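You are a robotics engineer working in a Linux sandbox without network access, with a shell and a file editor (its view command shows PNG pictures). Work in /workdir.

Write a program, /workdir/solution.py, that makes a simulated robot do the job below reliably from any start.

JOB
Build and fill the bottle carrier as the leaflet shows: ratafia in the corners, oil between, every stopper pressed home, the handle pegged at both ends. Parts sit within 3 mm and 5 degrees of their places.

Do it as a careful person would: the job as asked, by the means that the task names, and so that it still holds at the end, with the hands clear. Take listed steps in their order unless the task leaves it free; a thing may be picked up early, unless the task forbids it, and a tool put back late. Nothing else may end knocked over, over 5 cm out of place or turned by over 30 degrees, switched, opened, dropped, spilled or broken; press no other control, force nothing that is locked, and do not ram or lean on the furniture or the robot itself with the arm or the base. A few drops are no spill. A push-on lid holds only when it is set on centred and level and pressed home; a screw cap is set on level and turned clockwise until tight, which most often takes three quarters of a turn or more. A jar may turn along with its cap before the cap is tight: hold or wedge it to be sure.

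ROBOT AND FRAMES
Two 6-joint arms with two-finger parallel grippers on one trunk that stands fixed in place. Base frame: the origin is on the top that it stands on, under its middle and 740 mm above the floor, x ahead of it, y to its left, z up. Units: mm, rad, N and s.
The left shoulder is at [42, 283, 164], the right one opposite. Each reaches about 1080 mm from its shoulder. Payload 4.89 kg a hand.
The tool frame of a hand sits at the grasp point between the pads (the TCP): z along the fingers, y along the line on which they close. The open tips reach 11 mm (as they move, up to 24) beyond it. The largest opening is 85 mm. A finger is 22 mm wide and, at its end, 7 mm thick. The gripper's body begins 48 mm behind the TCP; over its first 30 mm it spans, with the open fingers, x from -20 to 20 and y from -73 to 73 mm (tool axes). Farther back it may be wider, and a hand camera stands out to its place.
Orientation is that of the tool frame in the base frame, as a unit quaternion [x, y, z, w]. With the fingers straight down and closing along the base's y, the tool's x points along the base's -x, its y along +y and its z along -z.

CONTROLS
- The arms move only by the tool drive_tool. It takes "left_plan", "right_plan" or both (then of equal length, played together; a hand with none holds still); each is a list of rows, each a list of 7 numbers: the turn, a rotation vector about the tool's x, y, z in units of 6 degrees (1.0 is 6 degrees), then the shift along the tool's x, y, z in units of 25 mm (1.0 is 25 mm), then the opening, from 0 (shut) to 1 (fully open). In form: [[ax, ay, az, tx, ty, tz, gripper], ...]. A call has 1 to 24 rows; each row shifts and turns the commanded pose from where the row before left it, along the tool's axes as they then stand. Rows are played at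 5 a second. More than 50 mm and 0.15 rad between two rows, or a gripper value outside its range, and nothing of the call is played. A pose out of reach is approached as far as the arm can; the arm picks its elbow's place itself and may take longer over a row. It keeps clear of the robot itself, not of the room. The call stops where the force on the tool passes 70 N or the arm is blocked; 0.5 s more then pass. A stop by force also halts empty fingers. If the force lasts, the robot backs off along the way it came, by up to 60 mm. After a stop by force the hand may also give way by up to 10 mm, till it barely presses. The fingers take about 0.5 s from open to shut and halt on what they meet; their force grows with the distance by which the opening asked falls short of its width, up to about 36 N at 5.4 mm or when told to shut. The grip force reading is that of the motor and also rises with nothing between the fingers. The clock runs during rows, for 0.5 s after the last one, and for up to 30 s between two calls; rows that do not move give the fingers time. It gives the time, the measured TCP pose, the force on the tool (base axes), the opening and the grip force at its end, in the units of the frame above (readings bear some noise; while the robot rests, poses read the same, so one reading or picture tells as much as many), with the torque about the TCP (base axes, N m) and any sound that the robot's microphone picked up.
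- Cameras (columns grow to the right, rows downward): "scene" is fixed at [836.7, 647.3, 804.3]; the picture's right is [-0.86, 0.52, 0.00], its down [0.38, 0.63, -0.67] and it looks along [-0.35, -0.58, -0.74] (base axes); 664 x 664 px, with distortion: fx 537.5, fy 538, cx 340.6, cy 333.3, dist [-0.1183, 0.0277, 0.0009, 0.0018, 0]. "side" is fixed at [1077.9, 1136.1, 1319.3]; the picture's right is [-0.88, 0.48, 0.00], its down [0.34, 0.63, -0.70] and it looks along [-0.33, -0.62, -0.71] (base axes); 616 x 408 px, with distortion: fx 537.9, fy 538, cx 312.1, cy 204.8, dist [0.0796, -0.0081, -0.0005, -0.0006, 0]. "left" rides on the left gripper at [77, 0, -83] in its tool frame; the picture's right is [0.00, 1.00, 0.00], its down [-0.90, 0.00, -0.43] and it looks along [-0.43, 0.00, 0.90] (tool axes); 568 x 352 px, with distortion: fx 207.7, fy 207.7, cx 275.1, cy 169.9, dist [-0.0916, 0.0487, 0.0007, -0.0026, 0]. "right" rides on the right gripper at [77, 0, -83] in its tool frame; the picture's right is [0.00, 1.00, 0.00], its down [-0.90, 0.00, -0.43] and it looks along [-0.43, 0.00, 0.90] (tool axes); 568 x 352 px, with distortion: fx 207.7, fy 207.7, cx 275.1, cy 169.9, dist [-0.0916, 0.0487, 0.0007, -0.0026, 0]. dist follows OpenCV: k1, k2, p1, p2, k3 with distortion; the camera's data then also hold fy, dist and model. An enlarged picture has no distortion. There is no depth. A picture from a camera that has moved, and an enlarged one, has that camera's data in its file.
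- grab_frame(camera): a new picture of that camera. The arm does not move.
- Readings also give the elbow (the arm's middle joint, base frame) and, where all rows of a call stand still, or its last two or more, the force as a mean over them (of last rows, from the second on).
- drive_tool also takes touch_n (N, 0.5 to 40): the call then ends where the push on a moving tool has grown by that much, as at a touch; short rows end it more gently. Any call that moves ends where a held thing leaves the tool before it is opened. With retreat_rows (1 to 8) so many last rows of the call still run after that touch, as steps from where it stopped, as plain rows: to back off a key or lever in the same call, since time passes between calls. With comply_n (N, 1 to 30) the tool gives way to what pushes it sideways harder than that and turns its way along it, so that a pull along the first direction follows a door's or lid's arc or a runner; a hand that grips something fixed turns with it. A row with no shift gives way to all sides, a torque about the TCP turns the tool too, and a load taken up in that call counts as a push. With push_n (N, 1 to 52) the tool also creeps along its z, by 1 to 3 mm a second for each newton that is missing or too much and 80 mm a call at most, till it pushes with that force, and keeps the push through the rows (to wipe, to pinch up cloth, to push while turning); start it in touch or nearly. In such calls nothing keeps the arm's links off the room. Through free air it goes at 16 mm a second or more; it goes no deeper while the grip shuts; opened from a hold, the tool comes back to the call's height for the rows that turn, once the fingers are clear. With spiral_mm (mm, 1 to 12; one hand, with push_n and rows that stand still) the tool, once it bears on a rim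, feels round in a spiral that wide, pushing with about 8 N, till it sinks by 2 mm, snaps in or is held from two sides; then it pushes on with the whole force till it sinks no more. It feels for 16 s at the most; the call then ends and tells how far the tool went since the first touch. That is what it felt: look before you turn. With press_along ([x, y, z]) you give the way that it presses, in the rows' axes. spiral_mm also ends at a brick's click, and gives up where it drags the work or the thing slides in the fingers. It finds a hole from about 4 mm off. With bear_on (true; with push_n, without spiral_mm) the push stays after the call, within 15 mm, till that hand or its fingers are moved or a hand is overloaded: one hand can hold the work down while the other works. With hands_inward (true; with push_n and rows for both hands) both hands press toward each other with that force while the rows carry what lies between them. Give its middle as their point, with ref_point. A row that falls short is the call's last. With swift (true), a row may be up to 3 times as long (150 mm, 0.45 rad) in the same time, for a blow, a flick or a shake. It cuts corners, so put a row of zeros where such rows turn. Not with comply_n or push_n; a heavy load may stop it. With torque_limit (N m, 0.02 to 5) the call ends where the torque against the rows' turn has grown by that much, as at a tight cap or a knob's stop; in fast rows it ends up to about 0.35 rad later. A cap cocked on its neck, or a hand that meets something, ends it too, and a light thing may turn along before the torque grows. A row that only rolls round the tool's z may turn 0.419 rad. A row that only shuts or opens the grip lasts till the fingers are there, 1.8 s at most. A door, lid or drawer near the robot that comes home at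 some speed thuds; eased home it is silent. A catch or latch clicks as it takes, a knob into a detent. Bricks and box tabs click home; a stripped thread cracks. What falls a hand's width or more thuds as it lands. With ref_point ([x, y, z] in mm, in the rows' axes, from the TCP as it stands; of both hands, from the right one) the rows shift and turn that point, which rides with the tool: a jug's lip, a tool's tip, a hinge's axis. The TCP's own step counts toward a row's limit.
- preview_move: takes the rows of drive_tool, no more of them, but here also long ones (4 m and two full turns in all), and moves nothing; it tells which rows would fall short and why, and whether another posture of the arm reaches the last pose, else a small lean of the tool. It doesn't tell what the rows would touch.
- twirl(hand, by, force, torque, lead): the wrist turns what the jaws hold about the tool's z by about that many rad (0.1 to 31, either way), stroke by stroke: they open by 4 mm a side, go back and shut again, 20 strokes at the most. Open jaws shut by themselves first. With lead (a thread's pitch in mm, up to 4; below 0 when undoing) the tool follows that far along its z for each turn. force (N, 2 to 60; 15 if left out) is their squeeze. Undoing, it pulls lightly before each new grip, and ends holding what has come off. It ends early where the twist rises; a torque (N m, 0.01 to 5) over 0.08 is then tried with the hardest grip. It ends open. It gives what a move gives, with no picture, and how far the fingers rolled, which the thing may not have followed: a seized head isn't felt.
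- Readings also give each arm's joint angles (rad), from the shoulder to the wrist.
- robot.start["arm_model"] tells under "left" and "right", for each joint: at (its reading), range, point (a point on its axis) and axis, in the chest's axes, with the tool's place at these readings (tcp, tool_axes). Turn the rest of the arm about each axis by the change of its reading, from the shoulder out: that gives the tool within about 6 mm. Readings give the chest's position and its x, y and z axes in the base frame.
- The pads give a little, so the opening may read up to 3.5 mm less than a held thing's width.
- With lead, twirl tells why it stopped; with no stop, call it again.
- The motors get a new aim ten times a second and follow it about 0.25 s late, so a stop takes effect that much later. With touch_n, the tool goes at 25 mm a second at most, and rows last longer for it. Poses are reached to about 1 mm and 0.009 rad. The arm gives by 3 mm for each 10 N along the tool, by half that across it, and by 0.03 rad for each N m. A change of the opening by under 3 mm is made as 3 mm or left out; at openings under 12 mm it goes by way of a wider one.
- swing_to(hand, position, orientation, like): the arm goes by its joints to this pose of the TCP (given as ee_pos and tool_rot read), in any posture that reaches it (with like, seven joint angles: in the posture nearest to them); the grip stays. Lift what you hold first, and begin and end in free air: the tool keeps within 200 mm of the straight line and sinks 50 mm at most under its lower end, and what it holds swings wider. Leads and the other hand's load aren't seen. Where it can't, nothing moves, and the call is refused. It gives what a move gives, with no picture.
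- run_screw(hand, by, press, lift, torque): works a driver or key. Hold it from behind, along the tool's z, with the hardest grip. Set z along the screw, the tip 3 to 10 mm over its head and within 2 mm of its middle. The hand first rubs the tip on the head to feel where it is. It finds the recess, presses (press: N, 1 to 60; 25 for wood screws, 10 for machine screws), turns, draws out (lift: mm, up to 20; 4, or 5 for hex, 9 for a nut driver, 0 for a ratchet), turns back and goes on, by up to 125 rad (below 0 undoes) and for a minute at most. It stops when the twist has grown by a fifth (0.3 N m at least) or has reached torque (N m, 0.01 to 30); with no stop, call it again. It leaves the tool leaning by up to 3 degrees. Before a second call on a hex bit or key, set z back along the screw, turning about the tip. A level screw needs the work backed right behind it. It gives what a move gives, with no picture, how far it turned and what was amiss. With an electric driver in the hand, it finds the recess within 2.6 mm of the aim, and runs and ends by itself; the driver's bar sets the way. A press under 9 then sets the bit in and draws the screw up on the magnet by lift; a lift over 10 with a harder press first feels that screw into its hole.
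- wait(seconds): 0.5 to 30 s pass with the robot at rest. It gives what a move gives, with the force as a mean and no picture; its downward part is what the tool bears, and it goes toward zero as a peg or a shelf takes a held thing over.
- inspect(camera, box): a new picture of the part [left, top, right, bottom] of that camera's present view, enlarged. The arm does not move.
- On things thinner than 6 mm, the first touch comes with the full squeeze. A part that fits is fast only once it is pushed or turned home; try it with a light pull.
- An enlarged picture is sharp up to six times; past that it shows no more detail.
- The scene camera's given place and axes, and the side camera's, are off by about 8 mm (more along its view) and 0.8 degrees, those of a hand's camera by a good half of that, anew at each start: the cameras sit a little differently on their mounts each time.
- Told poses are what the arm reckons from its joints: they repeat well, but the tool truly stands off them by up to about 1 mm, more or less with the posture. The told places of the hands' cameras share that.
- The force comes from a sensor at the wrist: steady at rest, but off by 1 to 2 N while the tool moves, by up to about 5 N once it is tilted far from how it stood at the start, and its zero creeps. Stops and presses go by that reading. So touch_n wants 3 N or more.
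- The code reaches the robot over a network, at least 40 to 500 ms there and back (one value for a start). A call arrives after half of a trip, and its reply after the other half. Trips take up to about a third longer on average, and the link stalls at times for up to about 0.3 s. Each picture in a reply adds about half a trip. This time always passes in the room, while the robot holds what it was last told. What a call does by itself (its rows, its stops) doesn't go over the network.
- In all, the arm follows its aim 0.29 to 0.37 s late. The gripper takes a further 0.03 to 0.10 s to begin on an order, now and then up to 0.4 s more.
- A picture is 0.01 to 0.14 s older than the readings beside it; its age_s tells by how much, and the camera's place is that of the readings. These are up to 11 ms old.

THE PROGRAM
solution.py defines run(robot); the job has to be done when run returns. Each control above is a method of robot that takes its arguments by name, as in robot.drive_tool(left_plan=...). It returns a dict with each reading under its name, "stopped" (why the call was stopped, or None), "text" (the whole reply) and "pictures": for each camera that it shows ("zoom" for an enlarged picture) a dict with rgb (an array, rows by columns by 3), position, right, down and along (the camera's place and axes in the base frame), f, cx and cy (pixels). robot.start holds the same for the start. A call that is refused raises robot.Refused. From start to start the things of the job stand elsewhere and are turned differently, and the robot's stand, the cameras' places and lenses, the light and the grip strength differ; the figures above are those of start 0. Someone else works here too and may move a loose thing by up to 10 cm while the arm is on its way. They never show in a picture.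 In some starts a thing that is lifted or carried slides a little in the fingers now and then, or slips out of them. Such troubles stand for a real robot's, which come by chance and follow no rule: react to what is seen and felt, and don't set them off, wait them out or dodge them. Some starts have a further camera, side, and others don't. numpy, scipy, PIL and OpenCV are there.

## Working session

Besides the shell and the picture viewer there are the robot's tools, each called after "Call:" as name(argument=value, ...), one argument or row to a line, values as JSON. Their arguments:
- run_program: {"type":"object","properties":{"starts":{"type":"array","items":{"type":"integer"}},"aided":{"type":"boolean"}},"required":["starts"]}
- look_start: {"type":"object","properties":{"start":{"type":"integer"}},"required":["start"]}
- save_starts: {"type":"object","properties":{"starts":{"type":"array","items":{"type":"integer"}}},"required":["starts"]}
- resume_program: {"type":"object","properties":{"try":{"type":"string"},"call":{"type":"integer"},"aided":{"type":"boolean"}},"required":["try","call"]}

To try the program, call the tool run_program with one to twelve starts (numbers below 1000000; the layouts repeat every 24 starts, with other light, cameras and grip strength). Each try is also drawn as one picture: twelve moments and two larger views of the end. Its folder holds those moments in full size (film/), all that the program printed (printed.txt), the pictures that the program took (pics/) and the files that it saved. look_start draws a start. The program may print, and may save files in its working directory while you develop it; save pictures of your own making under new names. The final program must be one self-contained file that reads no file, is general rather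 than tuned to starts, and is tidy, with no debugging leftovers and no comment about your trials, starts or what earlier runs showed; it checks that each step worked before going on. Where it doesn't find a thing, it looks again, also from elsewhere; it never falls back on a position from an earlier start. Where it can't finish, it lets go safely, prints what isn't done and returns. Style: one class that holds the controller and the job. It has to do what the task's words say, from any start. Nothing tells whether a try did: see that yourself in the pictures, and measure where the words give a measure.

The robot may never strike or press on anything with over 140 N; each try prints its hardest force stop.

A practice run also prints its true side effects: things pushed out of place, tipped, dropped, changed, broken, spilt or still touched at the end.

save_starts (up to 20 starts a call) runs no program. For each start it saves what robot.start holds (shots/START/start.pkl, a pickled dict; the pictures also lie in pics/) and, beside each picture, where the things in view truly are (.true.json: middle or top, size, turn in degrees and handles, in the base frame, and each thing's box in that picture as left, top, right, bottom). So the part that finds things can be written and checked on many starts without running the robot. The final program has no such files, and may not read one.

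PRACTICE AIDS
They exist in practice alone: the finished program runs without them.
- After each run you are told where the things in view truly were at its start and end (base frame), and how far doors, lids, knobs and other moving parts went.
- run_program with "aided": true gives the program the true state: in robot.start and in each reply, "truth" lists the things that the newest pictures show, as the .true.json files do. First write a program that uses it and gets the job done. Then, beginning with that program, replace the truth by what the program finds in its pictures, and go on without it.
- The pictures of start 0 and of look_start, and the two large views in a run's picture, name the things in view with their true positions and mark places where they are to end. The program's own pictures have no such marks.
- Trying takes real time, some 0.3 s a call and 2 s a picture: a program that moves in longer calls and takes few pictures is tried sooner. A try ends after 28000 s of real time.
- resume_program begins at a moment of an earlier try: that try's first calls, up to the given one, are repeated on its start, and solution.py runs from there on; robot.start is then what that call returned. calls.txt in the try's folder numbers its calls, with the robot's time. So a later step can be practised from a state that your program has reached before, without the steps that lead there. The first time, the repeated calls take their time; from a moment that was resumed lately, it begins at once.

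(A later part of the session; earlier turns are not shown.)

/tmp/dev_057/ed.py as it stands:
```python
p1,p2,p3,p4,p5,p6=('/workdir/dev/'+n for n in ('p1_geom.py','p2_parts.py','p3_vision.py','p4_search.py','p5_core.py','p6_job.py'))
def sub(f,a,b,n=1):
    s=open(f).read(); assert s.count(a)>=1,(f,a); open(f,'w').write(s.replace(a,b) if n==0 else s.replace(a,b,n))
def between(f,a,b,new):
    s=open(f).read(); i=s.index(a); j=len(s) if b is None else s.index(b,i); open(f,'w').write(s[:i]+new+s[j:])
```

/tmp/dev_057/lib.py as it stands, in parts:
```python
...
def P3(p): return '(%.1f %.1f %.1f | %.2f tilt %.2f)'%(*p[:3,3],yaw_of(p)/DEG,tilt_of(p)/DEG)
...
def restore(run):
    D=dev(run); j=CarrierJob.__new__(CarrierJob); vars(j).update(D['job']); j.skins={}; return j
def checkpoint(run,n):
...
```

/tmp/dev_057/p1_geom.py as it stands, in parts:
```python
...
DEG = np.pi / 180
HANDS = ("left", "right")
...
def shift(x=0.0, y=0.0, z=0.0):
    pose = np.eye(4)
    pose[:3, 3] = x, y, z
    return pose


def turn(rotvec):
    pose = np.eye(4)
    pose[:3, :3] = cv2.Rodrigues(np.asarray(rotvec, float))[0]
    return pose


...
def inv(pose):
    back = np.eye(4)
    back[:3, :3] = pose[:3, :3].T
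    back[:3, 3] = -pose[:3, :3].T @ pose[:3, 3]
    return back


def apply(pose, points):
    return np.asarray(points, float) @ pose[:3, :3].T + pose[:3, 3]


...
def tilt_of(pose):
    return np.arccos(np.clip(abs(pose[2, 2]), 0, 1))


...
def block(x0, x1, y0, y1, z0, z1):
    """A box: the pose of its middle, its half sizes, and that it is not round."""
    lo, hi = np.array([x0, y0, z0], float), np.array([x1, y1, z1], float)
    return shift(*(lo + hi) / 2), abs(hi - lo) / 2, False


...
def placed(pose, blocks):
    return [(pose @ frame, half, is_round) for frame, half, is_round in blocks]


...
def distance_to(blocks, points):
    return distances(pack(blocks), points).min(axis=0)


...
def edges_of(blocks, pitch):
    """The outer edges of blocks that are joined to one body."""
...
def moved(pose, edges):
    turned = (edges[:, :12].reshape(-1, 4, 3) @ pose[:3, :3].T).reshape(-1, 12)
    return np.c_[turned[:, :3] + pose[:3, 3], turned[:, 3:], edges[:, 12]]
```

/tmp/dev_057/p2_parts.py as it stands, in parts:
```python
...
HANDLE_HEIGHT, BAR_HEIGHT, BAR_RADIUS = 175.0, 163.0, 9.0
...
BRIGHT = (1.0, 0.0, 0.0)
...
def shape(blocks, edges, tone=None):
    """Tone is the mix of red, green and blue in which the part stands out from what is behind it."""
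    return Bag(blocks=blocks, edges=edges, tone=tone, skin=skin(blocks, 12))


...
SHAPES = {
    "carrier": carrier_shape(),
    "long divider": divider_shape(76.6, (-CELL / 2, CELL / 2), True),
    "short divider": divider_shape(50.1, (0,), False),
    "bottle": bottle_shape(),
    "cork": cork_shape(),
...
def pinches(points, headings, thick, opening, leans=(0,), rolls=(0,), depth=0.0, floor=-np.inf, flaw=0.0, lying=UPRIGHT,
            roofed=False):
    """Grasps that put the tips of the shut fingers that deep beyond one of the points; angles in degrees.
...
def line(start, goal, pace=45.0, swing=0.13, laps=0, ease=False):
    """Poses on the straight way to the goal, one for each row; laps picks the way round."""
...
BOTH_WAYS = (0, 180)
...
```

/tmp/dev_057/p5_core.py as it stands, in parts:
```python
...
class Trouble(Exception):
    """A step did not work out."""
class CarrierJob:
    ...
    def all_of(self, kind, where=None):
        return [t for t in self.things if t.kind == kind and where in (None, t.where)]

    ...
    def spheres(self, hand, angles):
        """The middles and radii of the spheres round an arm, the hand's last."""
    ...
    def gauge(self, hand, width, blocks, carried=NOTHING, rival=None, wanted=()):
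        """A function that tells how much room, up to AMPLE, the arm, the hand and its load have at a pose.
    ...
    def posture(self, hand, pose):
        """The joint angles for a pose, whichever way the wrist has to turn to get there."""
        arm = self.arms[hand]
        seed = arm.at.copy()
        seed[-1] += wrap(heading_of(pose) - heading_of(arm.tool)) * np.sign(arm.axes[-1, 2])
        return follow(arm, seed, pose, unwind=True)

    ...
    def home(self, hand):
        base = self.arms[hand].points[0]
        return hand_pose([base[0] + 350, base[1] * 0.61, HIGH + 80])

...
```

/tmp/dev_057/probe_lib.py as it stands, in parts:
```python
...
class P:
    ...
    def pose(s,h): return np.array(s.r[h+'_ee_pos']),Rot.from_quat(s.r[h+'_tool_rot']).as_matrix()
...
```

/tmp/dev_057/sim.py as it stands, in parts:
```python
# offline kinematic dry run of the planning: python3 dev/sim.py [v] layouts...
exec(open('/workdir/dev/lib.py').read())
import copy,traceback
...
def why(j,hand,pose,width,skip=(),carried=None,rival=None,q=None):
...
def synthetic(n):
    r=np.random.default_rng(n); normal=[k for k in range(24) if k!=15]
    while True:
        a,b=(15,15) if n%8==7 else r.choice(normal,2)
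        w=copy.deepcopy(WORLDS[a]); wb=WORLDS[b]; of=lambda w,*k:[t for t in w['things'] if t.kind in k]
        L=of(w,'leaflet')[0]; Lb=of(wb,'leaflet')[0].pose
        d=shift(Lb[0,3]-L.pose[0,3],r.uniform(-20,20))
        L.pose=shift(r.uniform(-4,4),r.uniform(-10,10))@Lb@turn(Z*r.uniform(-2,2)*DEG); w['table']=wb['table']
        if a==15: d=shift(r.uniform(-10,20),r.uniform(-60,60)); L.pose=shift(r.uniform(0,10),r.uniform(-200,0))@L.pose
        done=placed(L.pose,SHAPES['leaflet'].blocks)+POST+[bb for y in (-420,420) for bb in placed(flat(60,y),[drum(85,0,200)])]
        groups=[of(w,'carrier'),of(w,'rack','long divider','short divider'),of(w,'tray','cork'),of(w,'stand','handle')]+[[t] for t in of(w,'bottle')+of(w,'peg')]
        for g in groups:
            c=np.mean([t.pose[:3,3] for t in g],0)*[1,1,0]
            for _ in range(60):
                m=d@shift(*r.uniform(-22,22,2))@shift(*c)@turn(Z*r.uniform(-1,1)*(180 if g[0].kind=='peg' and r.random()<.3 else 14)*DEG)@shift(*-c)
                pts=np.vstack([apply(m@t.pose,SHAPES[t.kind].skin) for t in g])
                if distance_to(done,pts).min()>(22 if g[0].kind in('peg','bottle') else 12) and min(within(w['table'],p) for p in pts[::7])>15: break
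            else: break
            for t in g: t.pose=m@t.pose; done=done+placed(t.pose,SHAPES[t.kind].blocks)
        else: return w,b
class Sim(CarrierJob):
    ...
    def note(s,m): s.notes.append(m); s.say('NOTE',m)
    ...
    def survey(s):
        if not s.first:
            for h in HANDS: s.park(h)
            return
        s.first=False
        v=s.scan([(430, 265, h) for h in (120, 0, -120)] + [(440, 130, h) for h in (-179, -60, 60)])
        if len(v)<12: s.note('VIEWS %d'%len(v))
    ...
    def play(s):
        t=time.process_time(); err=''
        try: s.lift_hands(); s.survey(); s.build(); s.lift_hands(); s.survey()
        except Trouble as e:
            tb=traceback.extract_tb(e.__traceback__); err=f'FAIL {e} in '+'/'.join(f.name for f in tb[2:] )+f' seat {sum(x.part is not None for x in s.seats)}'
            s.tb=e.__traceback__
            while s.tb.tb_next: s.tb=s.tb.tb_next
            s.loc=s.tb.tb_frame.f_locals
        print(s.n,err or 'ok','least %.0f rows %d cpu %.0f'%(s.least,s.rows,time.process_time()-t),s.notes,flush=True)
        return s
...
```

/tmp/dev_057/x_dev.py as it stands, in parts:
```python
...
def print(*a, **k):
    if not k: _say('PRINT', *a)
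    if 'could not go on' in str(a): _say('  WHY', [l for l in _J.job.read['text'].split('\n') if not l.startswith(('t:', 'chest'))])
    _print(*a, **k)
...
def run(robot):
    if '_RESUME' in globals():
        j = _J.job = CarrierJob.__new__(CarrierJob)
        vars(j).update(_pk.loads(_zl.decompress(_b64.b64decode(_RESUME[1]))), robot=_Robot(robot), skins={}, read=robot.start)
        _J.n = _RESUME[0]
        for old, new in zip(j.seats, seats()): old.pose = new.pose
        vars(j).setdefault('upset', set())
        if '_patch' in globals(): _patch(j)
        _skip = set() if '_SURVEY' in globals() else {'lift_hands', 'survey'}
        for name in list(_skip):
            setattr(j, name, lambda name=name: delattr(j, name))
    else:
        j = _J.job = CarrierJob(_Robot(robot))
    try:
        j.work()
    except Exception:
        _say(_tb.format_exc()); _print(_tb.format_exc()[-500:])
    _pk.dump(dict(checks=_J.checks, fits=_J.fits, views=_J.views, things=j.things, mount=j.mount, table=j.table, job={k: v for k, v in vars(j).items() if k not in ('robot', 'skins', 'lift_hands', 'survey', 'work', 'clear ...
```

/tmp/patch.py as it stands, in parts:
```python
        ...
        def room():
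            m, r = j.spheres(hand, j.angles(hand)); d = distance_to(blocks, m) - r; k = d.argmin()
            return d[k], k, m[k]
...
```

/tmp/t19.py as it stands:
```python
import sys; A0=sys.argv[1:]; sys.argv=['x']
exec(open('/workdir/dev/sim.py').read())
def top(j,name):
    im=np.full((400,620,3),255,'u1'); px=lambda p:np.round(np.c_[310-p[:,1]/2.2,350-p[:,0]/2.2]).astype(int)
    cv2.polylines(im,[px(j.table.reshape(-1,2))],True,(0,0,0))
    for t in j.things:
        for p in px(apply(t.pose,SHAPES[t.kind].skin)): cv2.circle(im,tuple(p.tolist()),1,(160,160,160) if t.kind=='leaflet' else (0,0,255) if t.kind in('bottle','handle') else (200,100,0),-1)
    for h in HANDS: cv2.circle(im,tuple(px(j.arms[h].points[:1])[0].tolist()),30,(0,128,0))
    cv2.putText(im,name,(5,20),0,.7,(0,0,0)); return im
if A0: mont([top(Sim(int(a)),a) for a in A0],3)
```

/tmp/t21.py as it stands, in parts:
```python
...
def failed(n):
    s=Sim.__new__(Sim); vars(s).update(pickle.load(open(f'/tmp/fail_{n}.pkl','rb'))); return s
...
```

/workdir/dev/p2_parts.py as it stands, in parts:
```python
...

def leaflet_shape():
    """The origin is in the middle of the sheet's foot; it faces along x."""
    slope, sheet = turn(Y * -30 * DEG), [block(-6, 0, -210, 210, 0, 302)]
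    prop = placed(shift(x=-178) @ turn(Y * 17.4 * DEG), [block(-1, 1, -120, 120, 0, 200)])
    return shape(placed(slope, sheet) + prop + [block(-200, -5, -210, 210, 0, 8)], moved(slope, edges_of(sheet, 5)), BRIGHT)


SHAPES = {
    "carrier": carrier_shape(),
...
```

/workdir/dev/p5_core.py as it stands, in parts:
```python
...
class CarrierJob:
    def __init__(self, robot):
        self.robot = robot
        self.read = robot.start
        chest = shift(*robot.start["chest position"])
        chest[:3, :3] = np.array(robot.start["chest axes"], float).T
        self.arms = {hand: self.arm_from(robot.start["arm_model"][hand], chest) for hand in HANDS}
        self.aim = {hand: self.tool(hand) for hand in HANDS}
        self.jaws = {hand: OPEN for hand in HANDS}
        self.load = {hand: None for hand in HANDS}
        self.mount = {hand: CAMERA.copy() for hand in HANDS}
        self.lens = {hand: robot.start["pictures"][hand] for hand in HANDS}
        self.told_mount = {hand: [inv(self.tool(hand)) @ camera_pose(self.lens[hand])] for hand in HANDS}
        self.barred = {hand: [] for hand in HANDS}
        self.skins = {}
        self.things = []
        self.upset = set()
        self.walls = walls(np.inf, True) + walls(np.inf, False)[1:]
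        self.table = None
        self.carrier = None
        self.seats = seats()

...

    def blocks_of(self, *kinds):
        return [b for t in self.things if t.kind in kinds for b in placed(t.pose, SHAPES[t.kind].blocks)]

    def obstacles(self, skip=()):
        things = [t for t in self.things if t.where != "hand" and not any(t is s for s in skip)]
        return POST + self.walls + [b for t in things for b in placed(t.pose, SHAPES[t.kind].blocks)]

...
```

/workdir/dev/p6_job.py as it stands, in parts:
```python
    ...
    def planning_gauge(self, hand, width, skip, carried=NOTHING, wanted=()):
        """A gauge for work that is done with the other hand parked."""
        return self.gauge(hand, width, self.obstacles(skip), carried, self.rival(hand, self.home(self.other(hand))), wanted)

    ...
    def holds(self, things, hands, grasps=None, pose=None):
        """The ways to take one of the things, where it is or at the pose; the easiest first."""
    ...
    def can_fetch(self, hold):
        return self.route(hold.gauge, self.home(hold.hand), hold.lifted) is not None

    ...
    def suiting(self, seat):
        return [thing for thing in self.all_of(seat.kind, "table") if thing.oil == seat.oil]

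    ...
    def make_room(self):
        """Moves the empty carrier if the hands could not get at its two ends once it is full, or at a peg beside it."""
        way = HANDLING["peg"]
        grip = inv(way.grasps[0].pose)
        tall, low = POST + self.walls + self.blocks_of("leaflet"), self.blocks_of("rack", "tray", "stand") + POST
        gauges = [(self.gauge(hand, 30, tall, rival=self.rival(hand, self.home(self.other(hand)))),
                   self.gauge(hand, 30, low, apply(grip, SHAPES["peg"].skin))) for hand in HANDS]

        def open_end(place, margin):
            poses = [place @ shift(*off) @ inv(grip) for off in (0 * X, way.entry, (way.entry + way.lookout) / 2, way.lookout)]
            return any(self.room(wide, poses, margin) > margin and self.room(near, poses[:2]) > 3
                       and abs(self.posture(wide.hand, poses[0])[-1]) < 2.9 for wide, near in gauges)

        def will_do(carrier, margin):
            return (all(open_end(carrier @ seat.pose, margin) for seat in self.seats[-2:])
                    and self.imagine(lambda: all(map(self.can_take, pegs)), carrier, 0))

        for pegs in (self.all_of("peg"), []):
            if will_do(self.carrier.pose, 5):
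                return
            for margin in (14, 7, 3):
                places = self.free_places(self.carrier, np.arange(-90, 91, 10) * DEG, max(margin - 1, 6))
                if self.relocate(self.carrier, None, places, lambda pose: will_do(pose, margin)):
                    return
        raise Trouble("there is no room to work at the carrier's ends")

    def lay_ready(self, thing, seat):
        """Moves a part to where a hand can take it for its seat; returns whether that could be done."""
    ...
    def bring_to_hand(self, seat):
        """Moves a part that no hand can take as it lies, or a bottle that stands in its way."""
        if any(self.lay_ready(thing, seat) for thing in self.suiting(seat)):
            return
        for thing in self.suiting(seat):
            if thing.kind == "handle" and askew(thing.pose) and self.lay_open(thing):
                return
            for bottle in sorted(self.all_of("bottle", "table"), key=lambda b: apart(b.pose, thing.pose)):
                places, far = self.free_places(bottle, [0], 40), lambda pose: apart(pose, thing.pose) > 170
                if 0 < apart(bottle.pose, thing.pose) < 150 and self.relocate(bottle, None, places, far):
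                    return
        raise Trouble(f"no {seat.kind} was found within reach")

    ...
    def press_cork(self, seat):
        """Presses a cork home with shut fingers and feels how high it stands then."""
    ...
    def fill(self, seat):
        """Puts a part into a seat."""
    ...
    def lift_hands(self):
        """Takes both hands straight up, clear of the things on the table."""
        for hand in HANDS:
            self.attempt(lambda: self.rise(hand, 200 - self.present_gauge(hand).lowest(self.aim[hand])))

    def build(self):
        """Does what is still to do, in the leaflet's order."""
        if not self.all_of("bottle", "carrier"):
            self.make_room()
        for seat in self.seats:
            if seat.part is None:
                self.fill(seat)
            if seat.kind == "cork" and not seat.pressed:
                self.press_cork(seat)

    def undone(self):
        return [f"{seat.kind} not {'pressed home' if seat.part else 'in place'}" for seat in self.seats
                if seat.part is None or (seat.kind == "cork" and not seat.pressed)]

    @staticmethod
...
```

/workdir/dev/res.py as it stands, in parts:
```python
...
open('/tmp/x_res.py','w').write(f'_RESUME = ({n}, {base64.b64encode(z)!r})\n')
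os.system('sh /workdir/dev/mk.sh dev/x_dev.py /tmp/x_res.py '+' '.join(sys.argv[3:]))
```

Call:
resume_program(
  try="057_start186",
  call=602,
)

```text
start 186: the program ran to its end; ended at 1398 s after 23 calls; force stops 0; side effects: bottle carrier leaflet is still touched; picture: runs/060_start186/film.png
truly, at the start (base frame, mm): wooden bottle carrier middle [447.0, -127.0, 29.0], turned 87.0 degrees; long divider middle [337.0, -389.0, 37.0], turned 83.0 degrees; short divider middle [426.0, -399.0, 37.0], turned 83.0 degrees; short divider middle [382.0, -394.0, 37.0], turned 83.0 degrees; small ratafia bottle middle [651.0, -176.0, 63.0], turned -150.0 degrees; small oil bottle middle [554.0, -305.0, 63.0], turned 100.0 degrees; small ratafia bottle middle [590.0, -463.0, 63.0], turned -88.0 degrees; small ratafia bottle middle [488.0, 20.0, 63.0], turned 75.0 degrees; small oil bottle middle [520.0, 147.0, 63.0], turned 111.0 degrees; small ratafia bottle middle [635.0, -1.0, 63.0], turned 99.0 degrees; carrier handle middle [511.0, 261.0, 100.0], turned 177.0 degrees; handle peg middle [574.0, -243.0, 9.0], turned 4.0 degrees; handle peg middle [568.0, -89.0, 9.0], turned 109.0 degrees; cork stopper middle [404.0, 43.0, 21.0], turned 86.0 degrees; cork stopper middle [407.0, 91.0, 21.0], turned 86.0 degrees; cork stopper middle [411.0, 139.0, 21.0], turned 86.0 degrees
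truly, at the end (base frame, mm): wooden bottle carrier middle [428.0, -105.0, 29.0], turned 78.0 degrees; long divider middle [428.0, -105.0, 31.0], turned -102.0 degrees; short divider middle [423.0, -131.0, 31.0], turned -11.0 degrees; short divider middle [434.0, -79.0, 31.0], turned -12.0 degrees; small ratafia bottle middle [413.0, -48.0, 69.0], turned -101.0 degrees; small oil bottle middle [402.0, -100.0, 69.0], turned 119.0 degrees; small ratafia bottle middle [442.0, -163.0, 69.0], turned 140.0 degrees; small ratafia bottle middle [392.0, -150.0, 69.0], turned 94.0 degrees; small oil bottle middle [453.0, -112.0, 69.0], turned 100.0 degrees; small ratafia bottle middle [465.0, -58.0, 69.0], turned 58.0 degrees; carrier handle middle [428.0, -105.0, 100.0], turned 78.0 degrees; handle peg middle [407.0, -204.0, 35.0], turned -102.0 degrees; handle peg middle [449.0, -8.0, 35.0], turned 78.0 degrees; cork stopper middle [465.0, -58.0, 132.0], turned 74.0 degrees; cork stopper middle [413.0, -48.0, 132.0], turned 134.0 degrees; cork stopper middle [402.0, -100.0, 132.0], turned 14.0 degrees
('(297.8 -73.5 0.0|4.0 t0.0)', np.float64(0.44))
260 room 28 sphere 22 [81 -281 274] F [0.3 -0.2 0.7] ('(297.7 -73.4 0.0|4.0 t0.0)', np.float64(0.44))
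290 room 23 sphere 22 [86 -282 274] F [-0.2 0.0 0.7] ('(297.7 -73.4 0.0|4.0 t0.0)', np.float64(0.44))
320 room 17 sphere 22 [92 -284 275] F [-0.2 0.3 -0.1] ('(297.7 -73.5 0.0|4.1 t0.0)', np.float64(0.44))
350 room 12 sphere 22 [98 -286 275] F [0.0 1.2 0.4] ('(297.7 -73.5 0.0|4.0 t0.0)', np.float64(0.44))
380 room 5 sphere 22 [105 -288 275] F [-0.5 0.8 0.7] ('(297.6 -73.6 0.0|4.0 t0.0)', np.float64(0.44))
410 room -1 sphere 22 [113 -291 275] F [-0.2 0.0 0.2] ('(297.6 -73.6 0.0|4.0 t0.0)', np.float64(0.44))
440 room -8 sphere 22 [120 -294 275] F [-0.4 0.1 0.5] ('(303.1 -71.8 0.0|4.6 t0.0)', np.float64(0.57))
470 room -14 sphere 22 [127 -298 275] F [-0.1 -0.5 -0.1] ('(307.0 -71.4 0.0|5.6 t0.0)', np.float64(0.56))
500 room -19 sphere 22 [134 -301 275] F [0.2 -0.7 0.1] ('(306.6 -64.7 0.0|6.5 t0.0)', np.float64(0.44))
```

```bash
cd /workdir && grep -n "leeway" dev/p*.py | head -3; cat > /tmp/e.py <<'EOF'
exec(open('/workdir/dev/ed.py').read())
between(p2,"def leaflet_shape():","SHAPES = {",'''SHEET_SLOPE = turn(Y * -30 * DEG)


def leaflet_blocks(trim=0):
    """The sheet, trimmed by that much at its sides and top, its prop and its base."""
    prop = placed(shift(x=-178) @ turn(Y * 17.4 * DEG), [block(-1, 1, -120, 120, 0, 200)])
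    return placed(SHEET_SLOPE, [block(-6, 0, trim - 210, 210 - trim, 0, 302 - trim)]) + prop + [block(-200, -5, -210, 210, 0, 8)]


def leaflet_shape():
    """The origin is in the middle of the sheet's foot; it faces along x."""
    return shape(leaflet_blocks(), moved(SHEET_SLOPE, edges_of([block(-6, 0, -210, 210, 0, 302)], 5)), BRIGHT)


''')
sub(p5,"        self.upset = set()\n","        self.upset = set()\n        self.leeway = 0\n")
sub(p5,'''    def blocks_of(self, *kinds):
        return [b for t in self.things if t.kind in kinds for b in placed(t.pose, SHAPES[t.kind].blocks)]
''','''    def solid(self, thing):
        return placed(thing.pose, leaflet_blocks(self.leeway) if thing.kind == "leaflet" else SHAPES[thing.kind].blocks)

    def cramped(self, why):
        """The trouble of finding no way. The next try may let a shoulder brush the loose leaflet by a centimetre or two."""
        self.leeway = min(self.leeway + 12, 24)
        return Trouble(why)

    def blocks_of(self, *kinds):
        return [b for t in self.things if t.kind in kinds for b in self.solid(t)]
''')
sub(p5,"[b for t in things for b in placed(t.pose, SHAPES[t.kind].blocks)]","[b for t in things for b in self.solid(t)]")
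sub(p6,'''raise Trouble("there is no room to work''','''raise self.cramped("there is no room to work''')
sub(p6,'''        if any(self.lay_ready(thing, seat) for thing in self.suiting(seat)):
            return
''','''        if not self.suiting(seat):
            raise Trouble(f"no {seat.kind} was found")
        if any(self.lay_ready(thing, seat) for thing in self.suiting(seat)):
            return
''')
sub(p6,'''raise Trouble(f"no {seat.kind} was found within reach")''','''raise self.cramped(f"no {seat.kind} is within reach")''')
sub(p6,'''                self.press_cork(seat)
''','''                self.press_cork(seat)
            if self.leeway and filling:
                self.leeway = 0
                self.lift_hands()
                self.survey()
''')
sub(p6,'''            if seat.part is None:
                self.fill(seat)
''','''            filling = seat.part is None
            if filling:
                self.fill(seat)
''')
s=open('dev/sim.py').read()
s=s.replace("try: s.lift_hands(); s.survey(); s.build(); s.lift_hands(); s.survey()","""try:
            for _ in range(3):
                before=s.leeway
                try: s.lift_hands(); s.survey(); s.build(); s.lift_hands(); s.survey(); break
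                except Trouble as e:
                    if s.leeway<=before: raise
                    s.note(f'LEEWAY {s.leeway} {e}')""")
open('dev/sim.py','w').write(s)
s=open('dev/x_dev.py').read()
s=s.replace("vars(j).setdefault('upset', set())","vars(j).setdefault('upset', set()); vars(j).setdefault('leeway', 0)")
open('dev/x_dev.py','w').write(s)
s=open('dev/lib.py').read()
s=s.replace("j.skins={}","j.skins={}; vars(j).setdefault('leeway',0)")
open('dev/lib.py','w').write(s)
EOF
python3 /tmp/e.py; export OMP_NUM_THREADS=1 OPENBLAS_NUM_THREADS=1; timeout 570 python3 dev/sim.py 45 48 50 51 | cut -c1-400
```

```text
45 FAIL no handle is within reach in fill/take_for/bring_to_hand seat 15 least 4 rows 2341 cpu 141 ['moved carrier 60mm 10deg', 'LEEWAY 12 no handle is within reach', 'LEEWAY 24 no handle is within reach']
48 FAIL no bottle is within reach in fill/take_for/bring_to_hand seat 8 least 3 rows 1526 cpu 168 ['moved carrier 20mm 10deg', 'moved bottle 57mm 0deg', 'LEEWAY 12 no bottle is within reach']
51 ok least 3 rows 2580 cpu 79 []
50 ok least 2 rows 2914 cpu 176 ['moved carrier 89mm -0deg', 'LEEWAY 12 no bottle is within reach', 'LEEWAY 24 no bottle is within reach', 'moved peg 0mm -30deg']
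```

```bash
cd /workdir && python3 - <<'EOF'
s=open('dev/sim.py').read()
s=s.replace("for _ in range(3):\n                before=s.leeway","seen=[]\n            while True:")
s=s.replace("if s.leeway<=before: raise","seen.append(len(s.undone()))\n                    if not s.leeway or seen.count(seen[-1])>2: raise")
open('dev/sim.py','w').write(s)
EOF
cat > /tmp/t23.py <<'EOF'
import sys; sys.argv=['x']
exec(open('/tmp/t21.py').read())
j=failed(45); t=j.all_of('handle')[0]
for j.leeway in (0,24):
    hs=j.holds([t],HANDS); print(j.leeway,[(round(h.ease),round(tilt_of(h.lifted)/DEG),j.can_fetch(h)) for h in hs])
h=hs[0]
for p in line(j.home('left'),shift(z=45)@h.lifted,45,.2):
    q=j.posture('left',p); m,r=j.spheres('left',q); d=distance_to(j.blocks_of('leaflet'),m)-r; k=d.argmin()
    print(P3(p),'%.0f'%h.gauge.room(p,q),why(j,'left',p,50,[t]),k,apply(inv(j.all_of('leaflet')[0].pose@SHEET_SLOPE),m[k]).round(),r[k])
EOF
export OMP_NUM_THREADS=1 OPENBLAS_NUM_THREADS=1; python3 /tmp/t23.py | cut -c1-260
```

```text
0 [(10, 51, False), (8, 51, False), (-1, 45, False), (-4, 45, False)]
24 [(17, 45, False), (15, 45, False), (15, 51, False), (12, 51, False), (9, 42, False), (7, 42, False)]
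(415.6 286.7 478.9 | -177.57 tilt 5.63) 1 q-0.07/-0.30/-0.0 leaflet h357 a-3 c99 13 [-68. 205. 287.] 65.0
(421.1 317.1 447.9 | -174.95 tilt 11.26) -18 q-0.22/-0.37/-0.1 leaflet h338 a-21 c99 13 [-50. 203. 275.] 65.0
(426.5 347.6 416.8 | -172.14 tilt 16.89) -34 q-0.38/-0.43/-0.3 leaflet h320 a-40 c99 13 [-31. 204. 263.] 65.0
(432.0 378.0 385.8 | -169.15 tilt 22.52) -42 q-0.54/-0.46/-0.4 leaflet h307 a-60 c99 13 [-11. 209. 251.] 65.0
(437.5 408.4 354.7 | -166.00 tilt 28.15) -34 q-0.68/-0.47/-0.5 leaflet h300 a-55 c99 13 [  8. 216. 239.] 65.0
(443.0 438.9 323.7 | -162.69 tilt 33.78) -18 q-0.81/-0.45/-0.6 leaflet h300 a-35 c99 13 [ 25. 226. 230.] 65.0
(448.5 469.3 292.6 | -159.23 tilt 39.40) 1 q-0.93/-0.41/-0.7 leaflet h304 a-16 c99 13 [ 39. 238. 223.] 65.0
(453.9 499.7 261.5 | -155.65 tilt 45.03) 19 q-1.02/-0.34/-0.8 leaflet h311 a1 c99 13 [ 52. 251. 217.] 65.0
```

```bash
cd /workdir && cat > /tmp/t23.py <<'EOF'
import sys; sys.argv=['x']
exec(open('/tmp/t21.py').read())
j=failed(45); t=j.all_of('handle')[0]
for j.leeway in (0,24):
  for roll in (42,52,60):
    out=[]
    for g in pinches([(x,0,BAR_HEIGHT) for x in (0,45,-45)],BOTH_WAYS,18,50,(0,18,-18),(roll,-roll),15):
        at=t.pose@g.pose; q=j.posture('left',at)
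        if q is not None and at[1,2]>0:
            ga=j.planning_gauge('left',50,[t]); out.append((round(j.room(ga,[at,shift(z=35)@at],-99)),round(q[0],2),round(tilt_of(at)/DEG),at[:2,3].round().tolist()))
    print(j.leeway,roll,sorted(out,reverse=True)[:3])
EOF
export OMP_NUM_THREADS=1 OPENBLAS_NUM_THREADS=1; python3 /tmp/t23.py | sed 's/np.float64//g' | cut -c1-260
```

```text
0 42 [(-10, (-0.09), 45, [412.0, 479.0]), (-16, (-0.09), 42, [415.0, 479.0]), (-16, (-0.09), 42, [415.0, 479.0])]
0 52 [(-3, (0.0), 54, [413.0, 478.0]), (-9, (-0.01), 52, [415.0, 478.0]), (-9, (-0.01), 52, [415.0, 478.0])]
0 60 [(0, (0.06), 62, [413.0, 477.0]), (-7, (0.03), 60, [416.0, 477.0]), (-7, (0.03), 60, [416.0, 477.0])]
24 42 [(-7, (-0.09), 45, [412.0, 479.0]), (-12, (-0.09), 42, [415.0, 479.0]), (-12, (-0.09), 42, [415.0, 479.0])]
24 52 [(1, (0.0), 54, [413.0, 478.0]), (-5, (-0.01), 52, [415.0, 478.0]), (-5, (-0.01), 52, [415.0, 478.0])]
24 60 [(5, (0.06), 62, [413.0, 477.0]), (-1, (0.03), 60, [416.0, 477.0]), (-1, (0.03), 60, [416.0, 477.0])]
```

```bash
cd /workdir && ls dev && wc -l dev/p[1-7]_*.py && cat dev/mk.sh && ls runs | tail -15
```

```text
ed.py
lay.py
lib.py
meas.py
mk.sh
mont.py
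p1_geom.py
p2_parts.py
p3_vision.py
p4_search.py
p5_core.py
p6_job.py
probe_lib.py
res.py
shares.py
show.py
sim.py
worlds.pkl
worlds.py
x_collect.py
x_dev.py
x_drop.py
   228 dev/p1_geom.py
   322 dev/p2_parts.py
   165 dev/p3_vision.py
   284 dev/p4_search.py
   407 dev/p5_core.py
   699 dev/p6_job.py
  2105 total
cd /workdir; cat dev/p[1-7]_*.py $@ > solution.py; python3 -m py_compile solution.py && wc -l solution.py
054_start177
054_start179
055_start179
056_start179
057_start180
057_start181
057_start182
057_start184
057_start186
057_start189
057_start190
057_start191
058_start184
059_start184
060_start186
```

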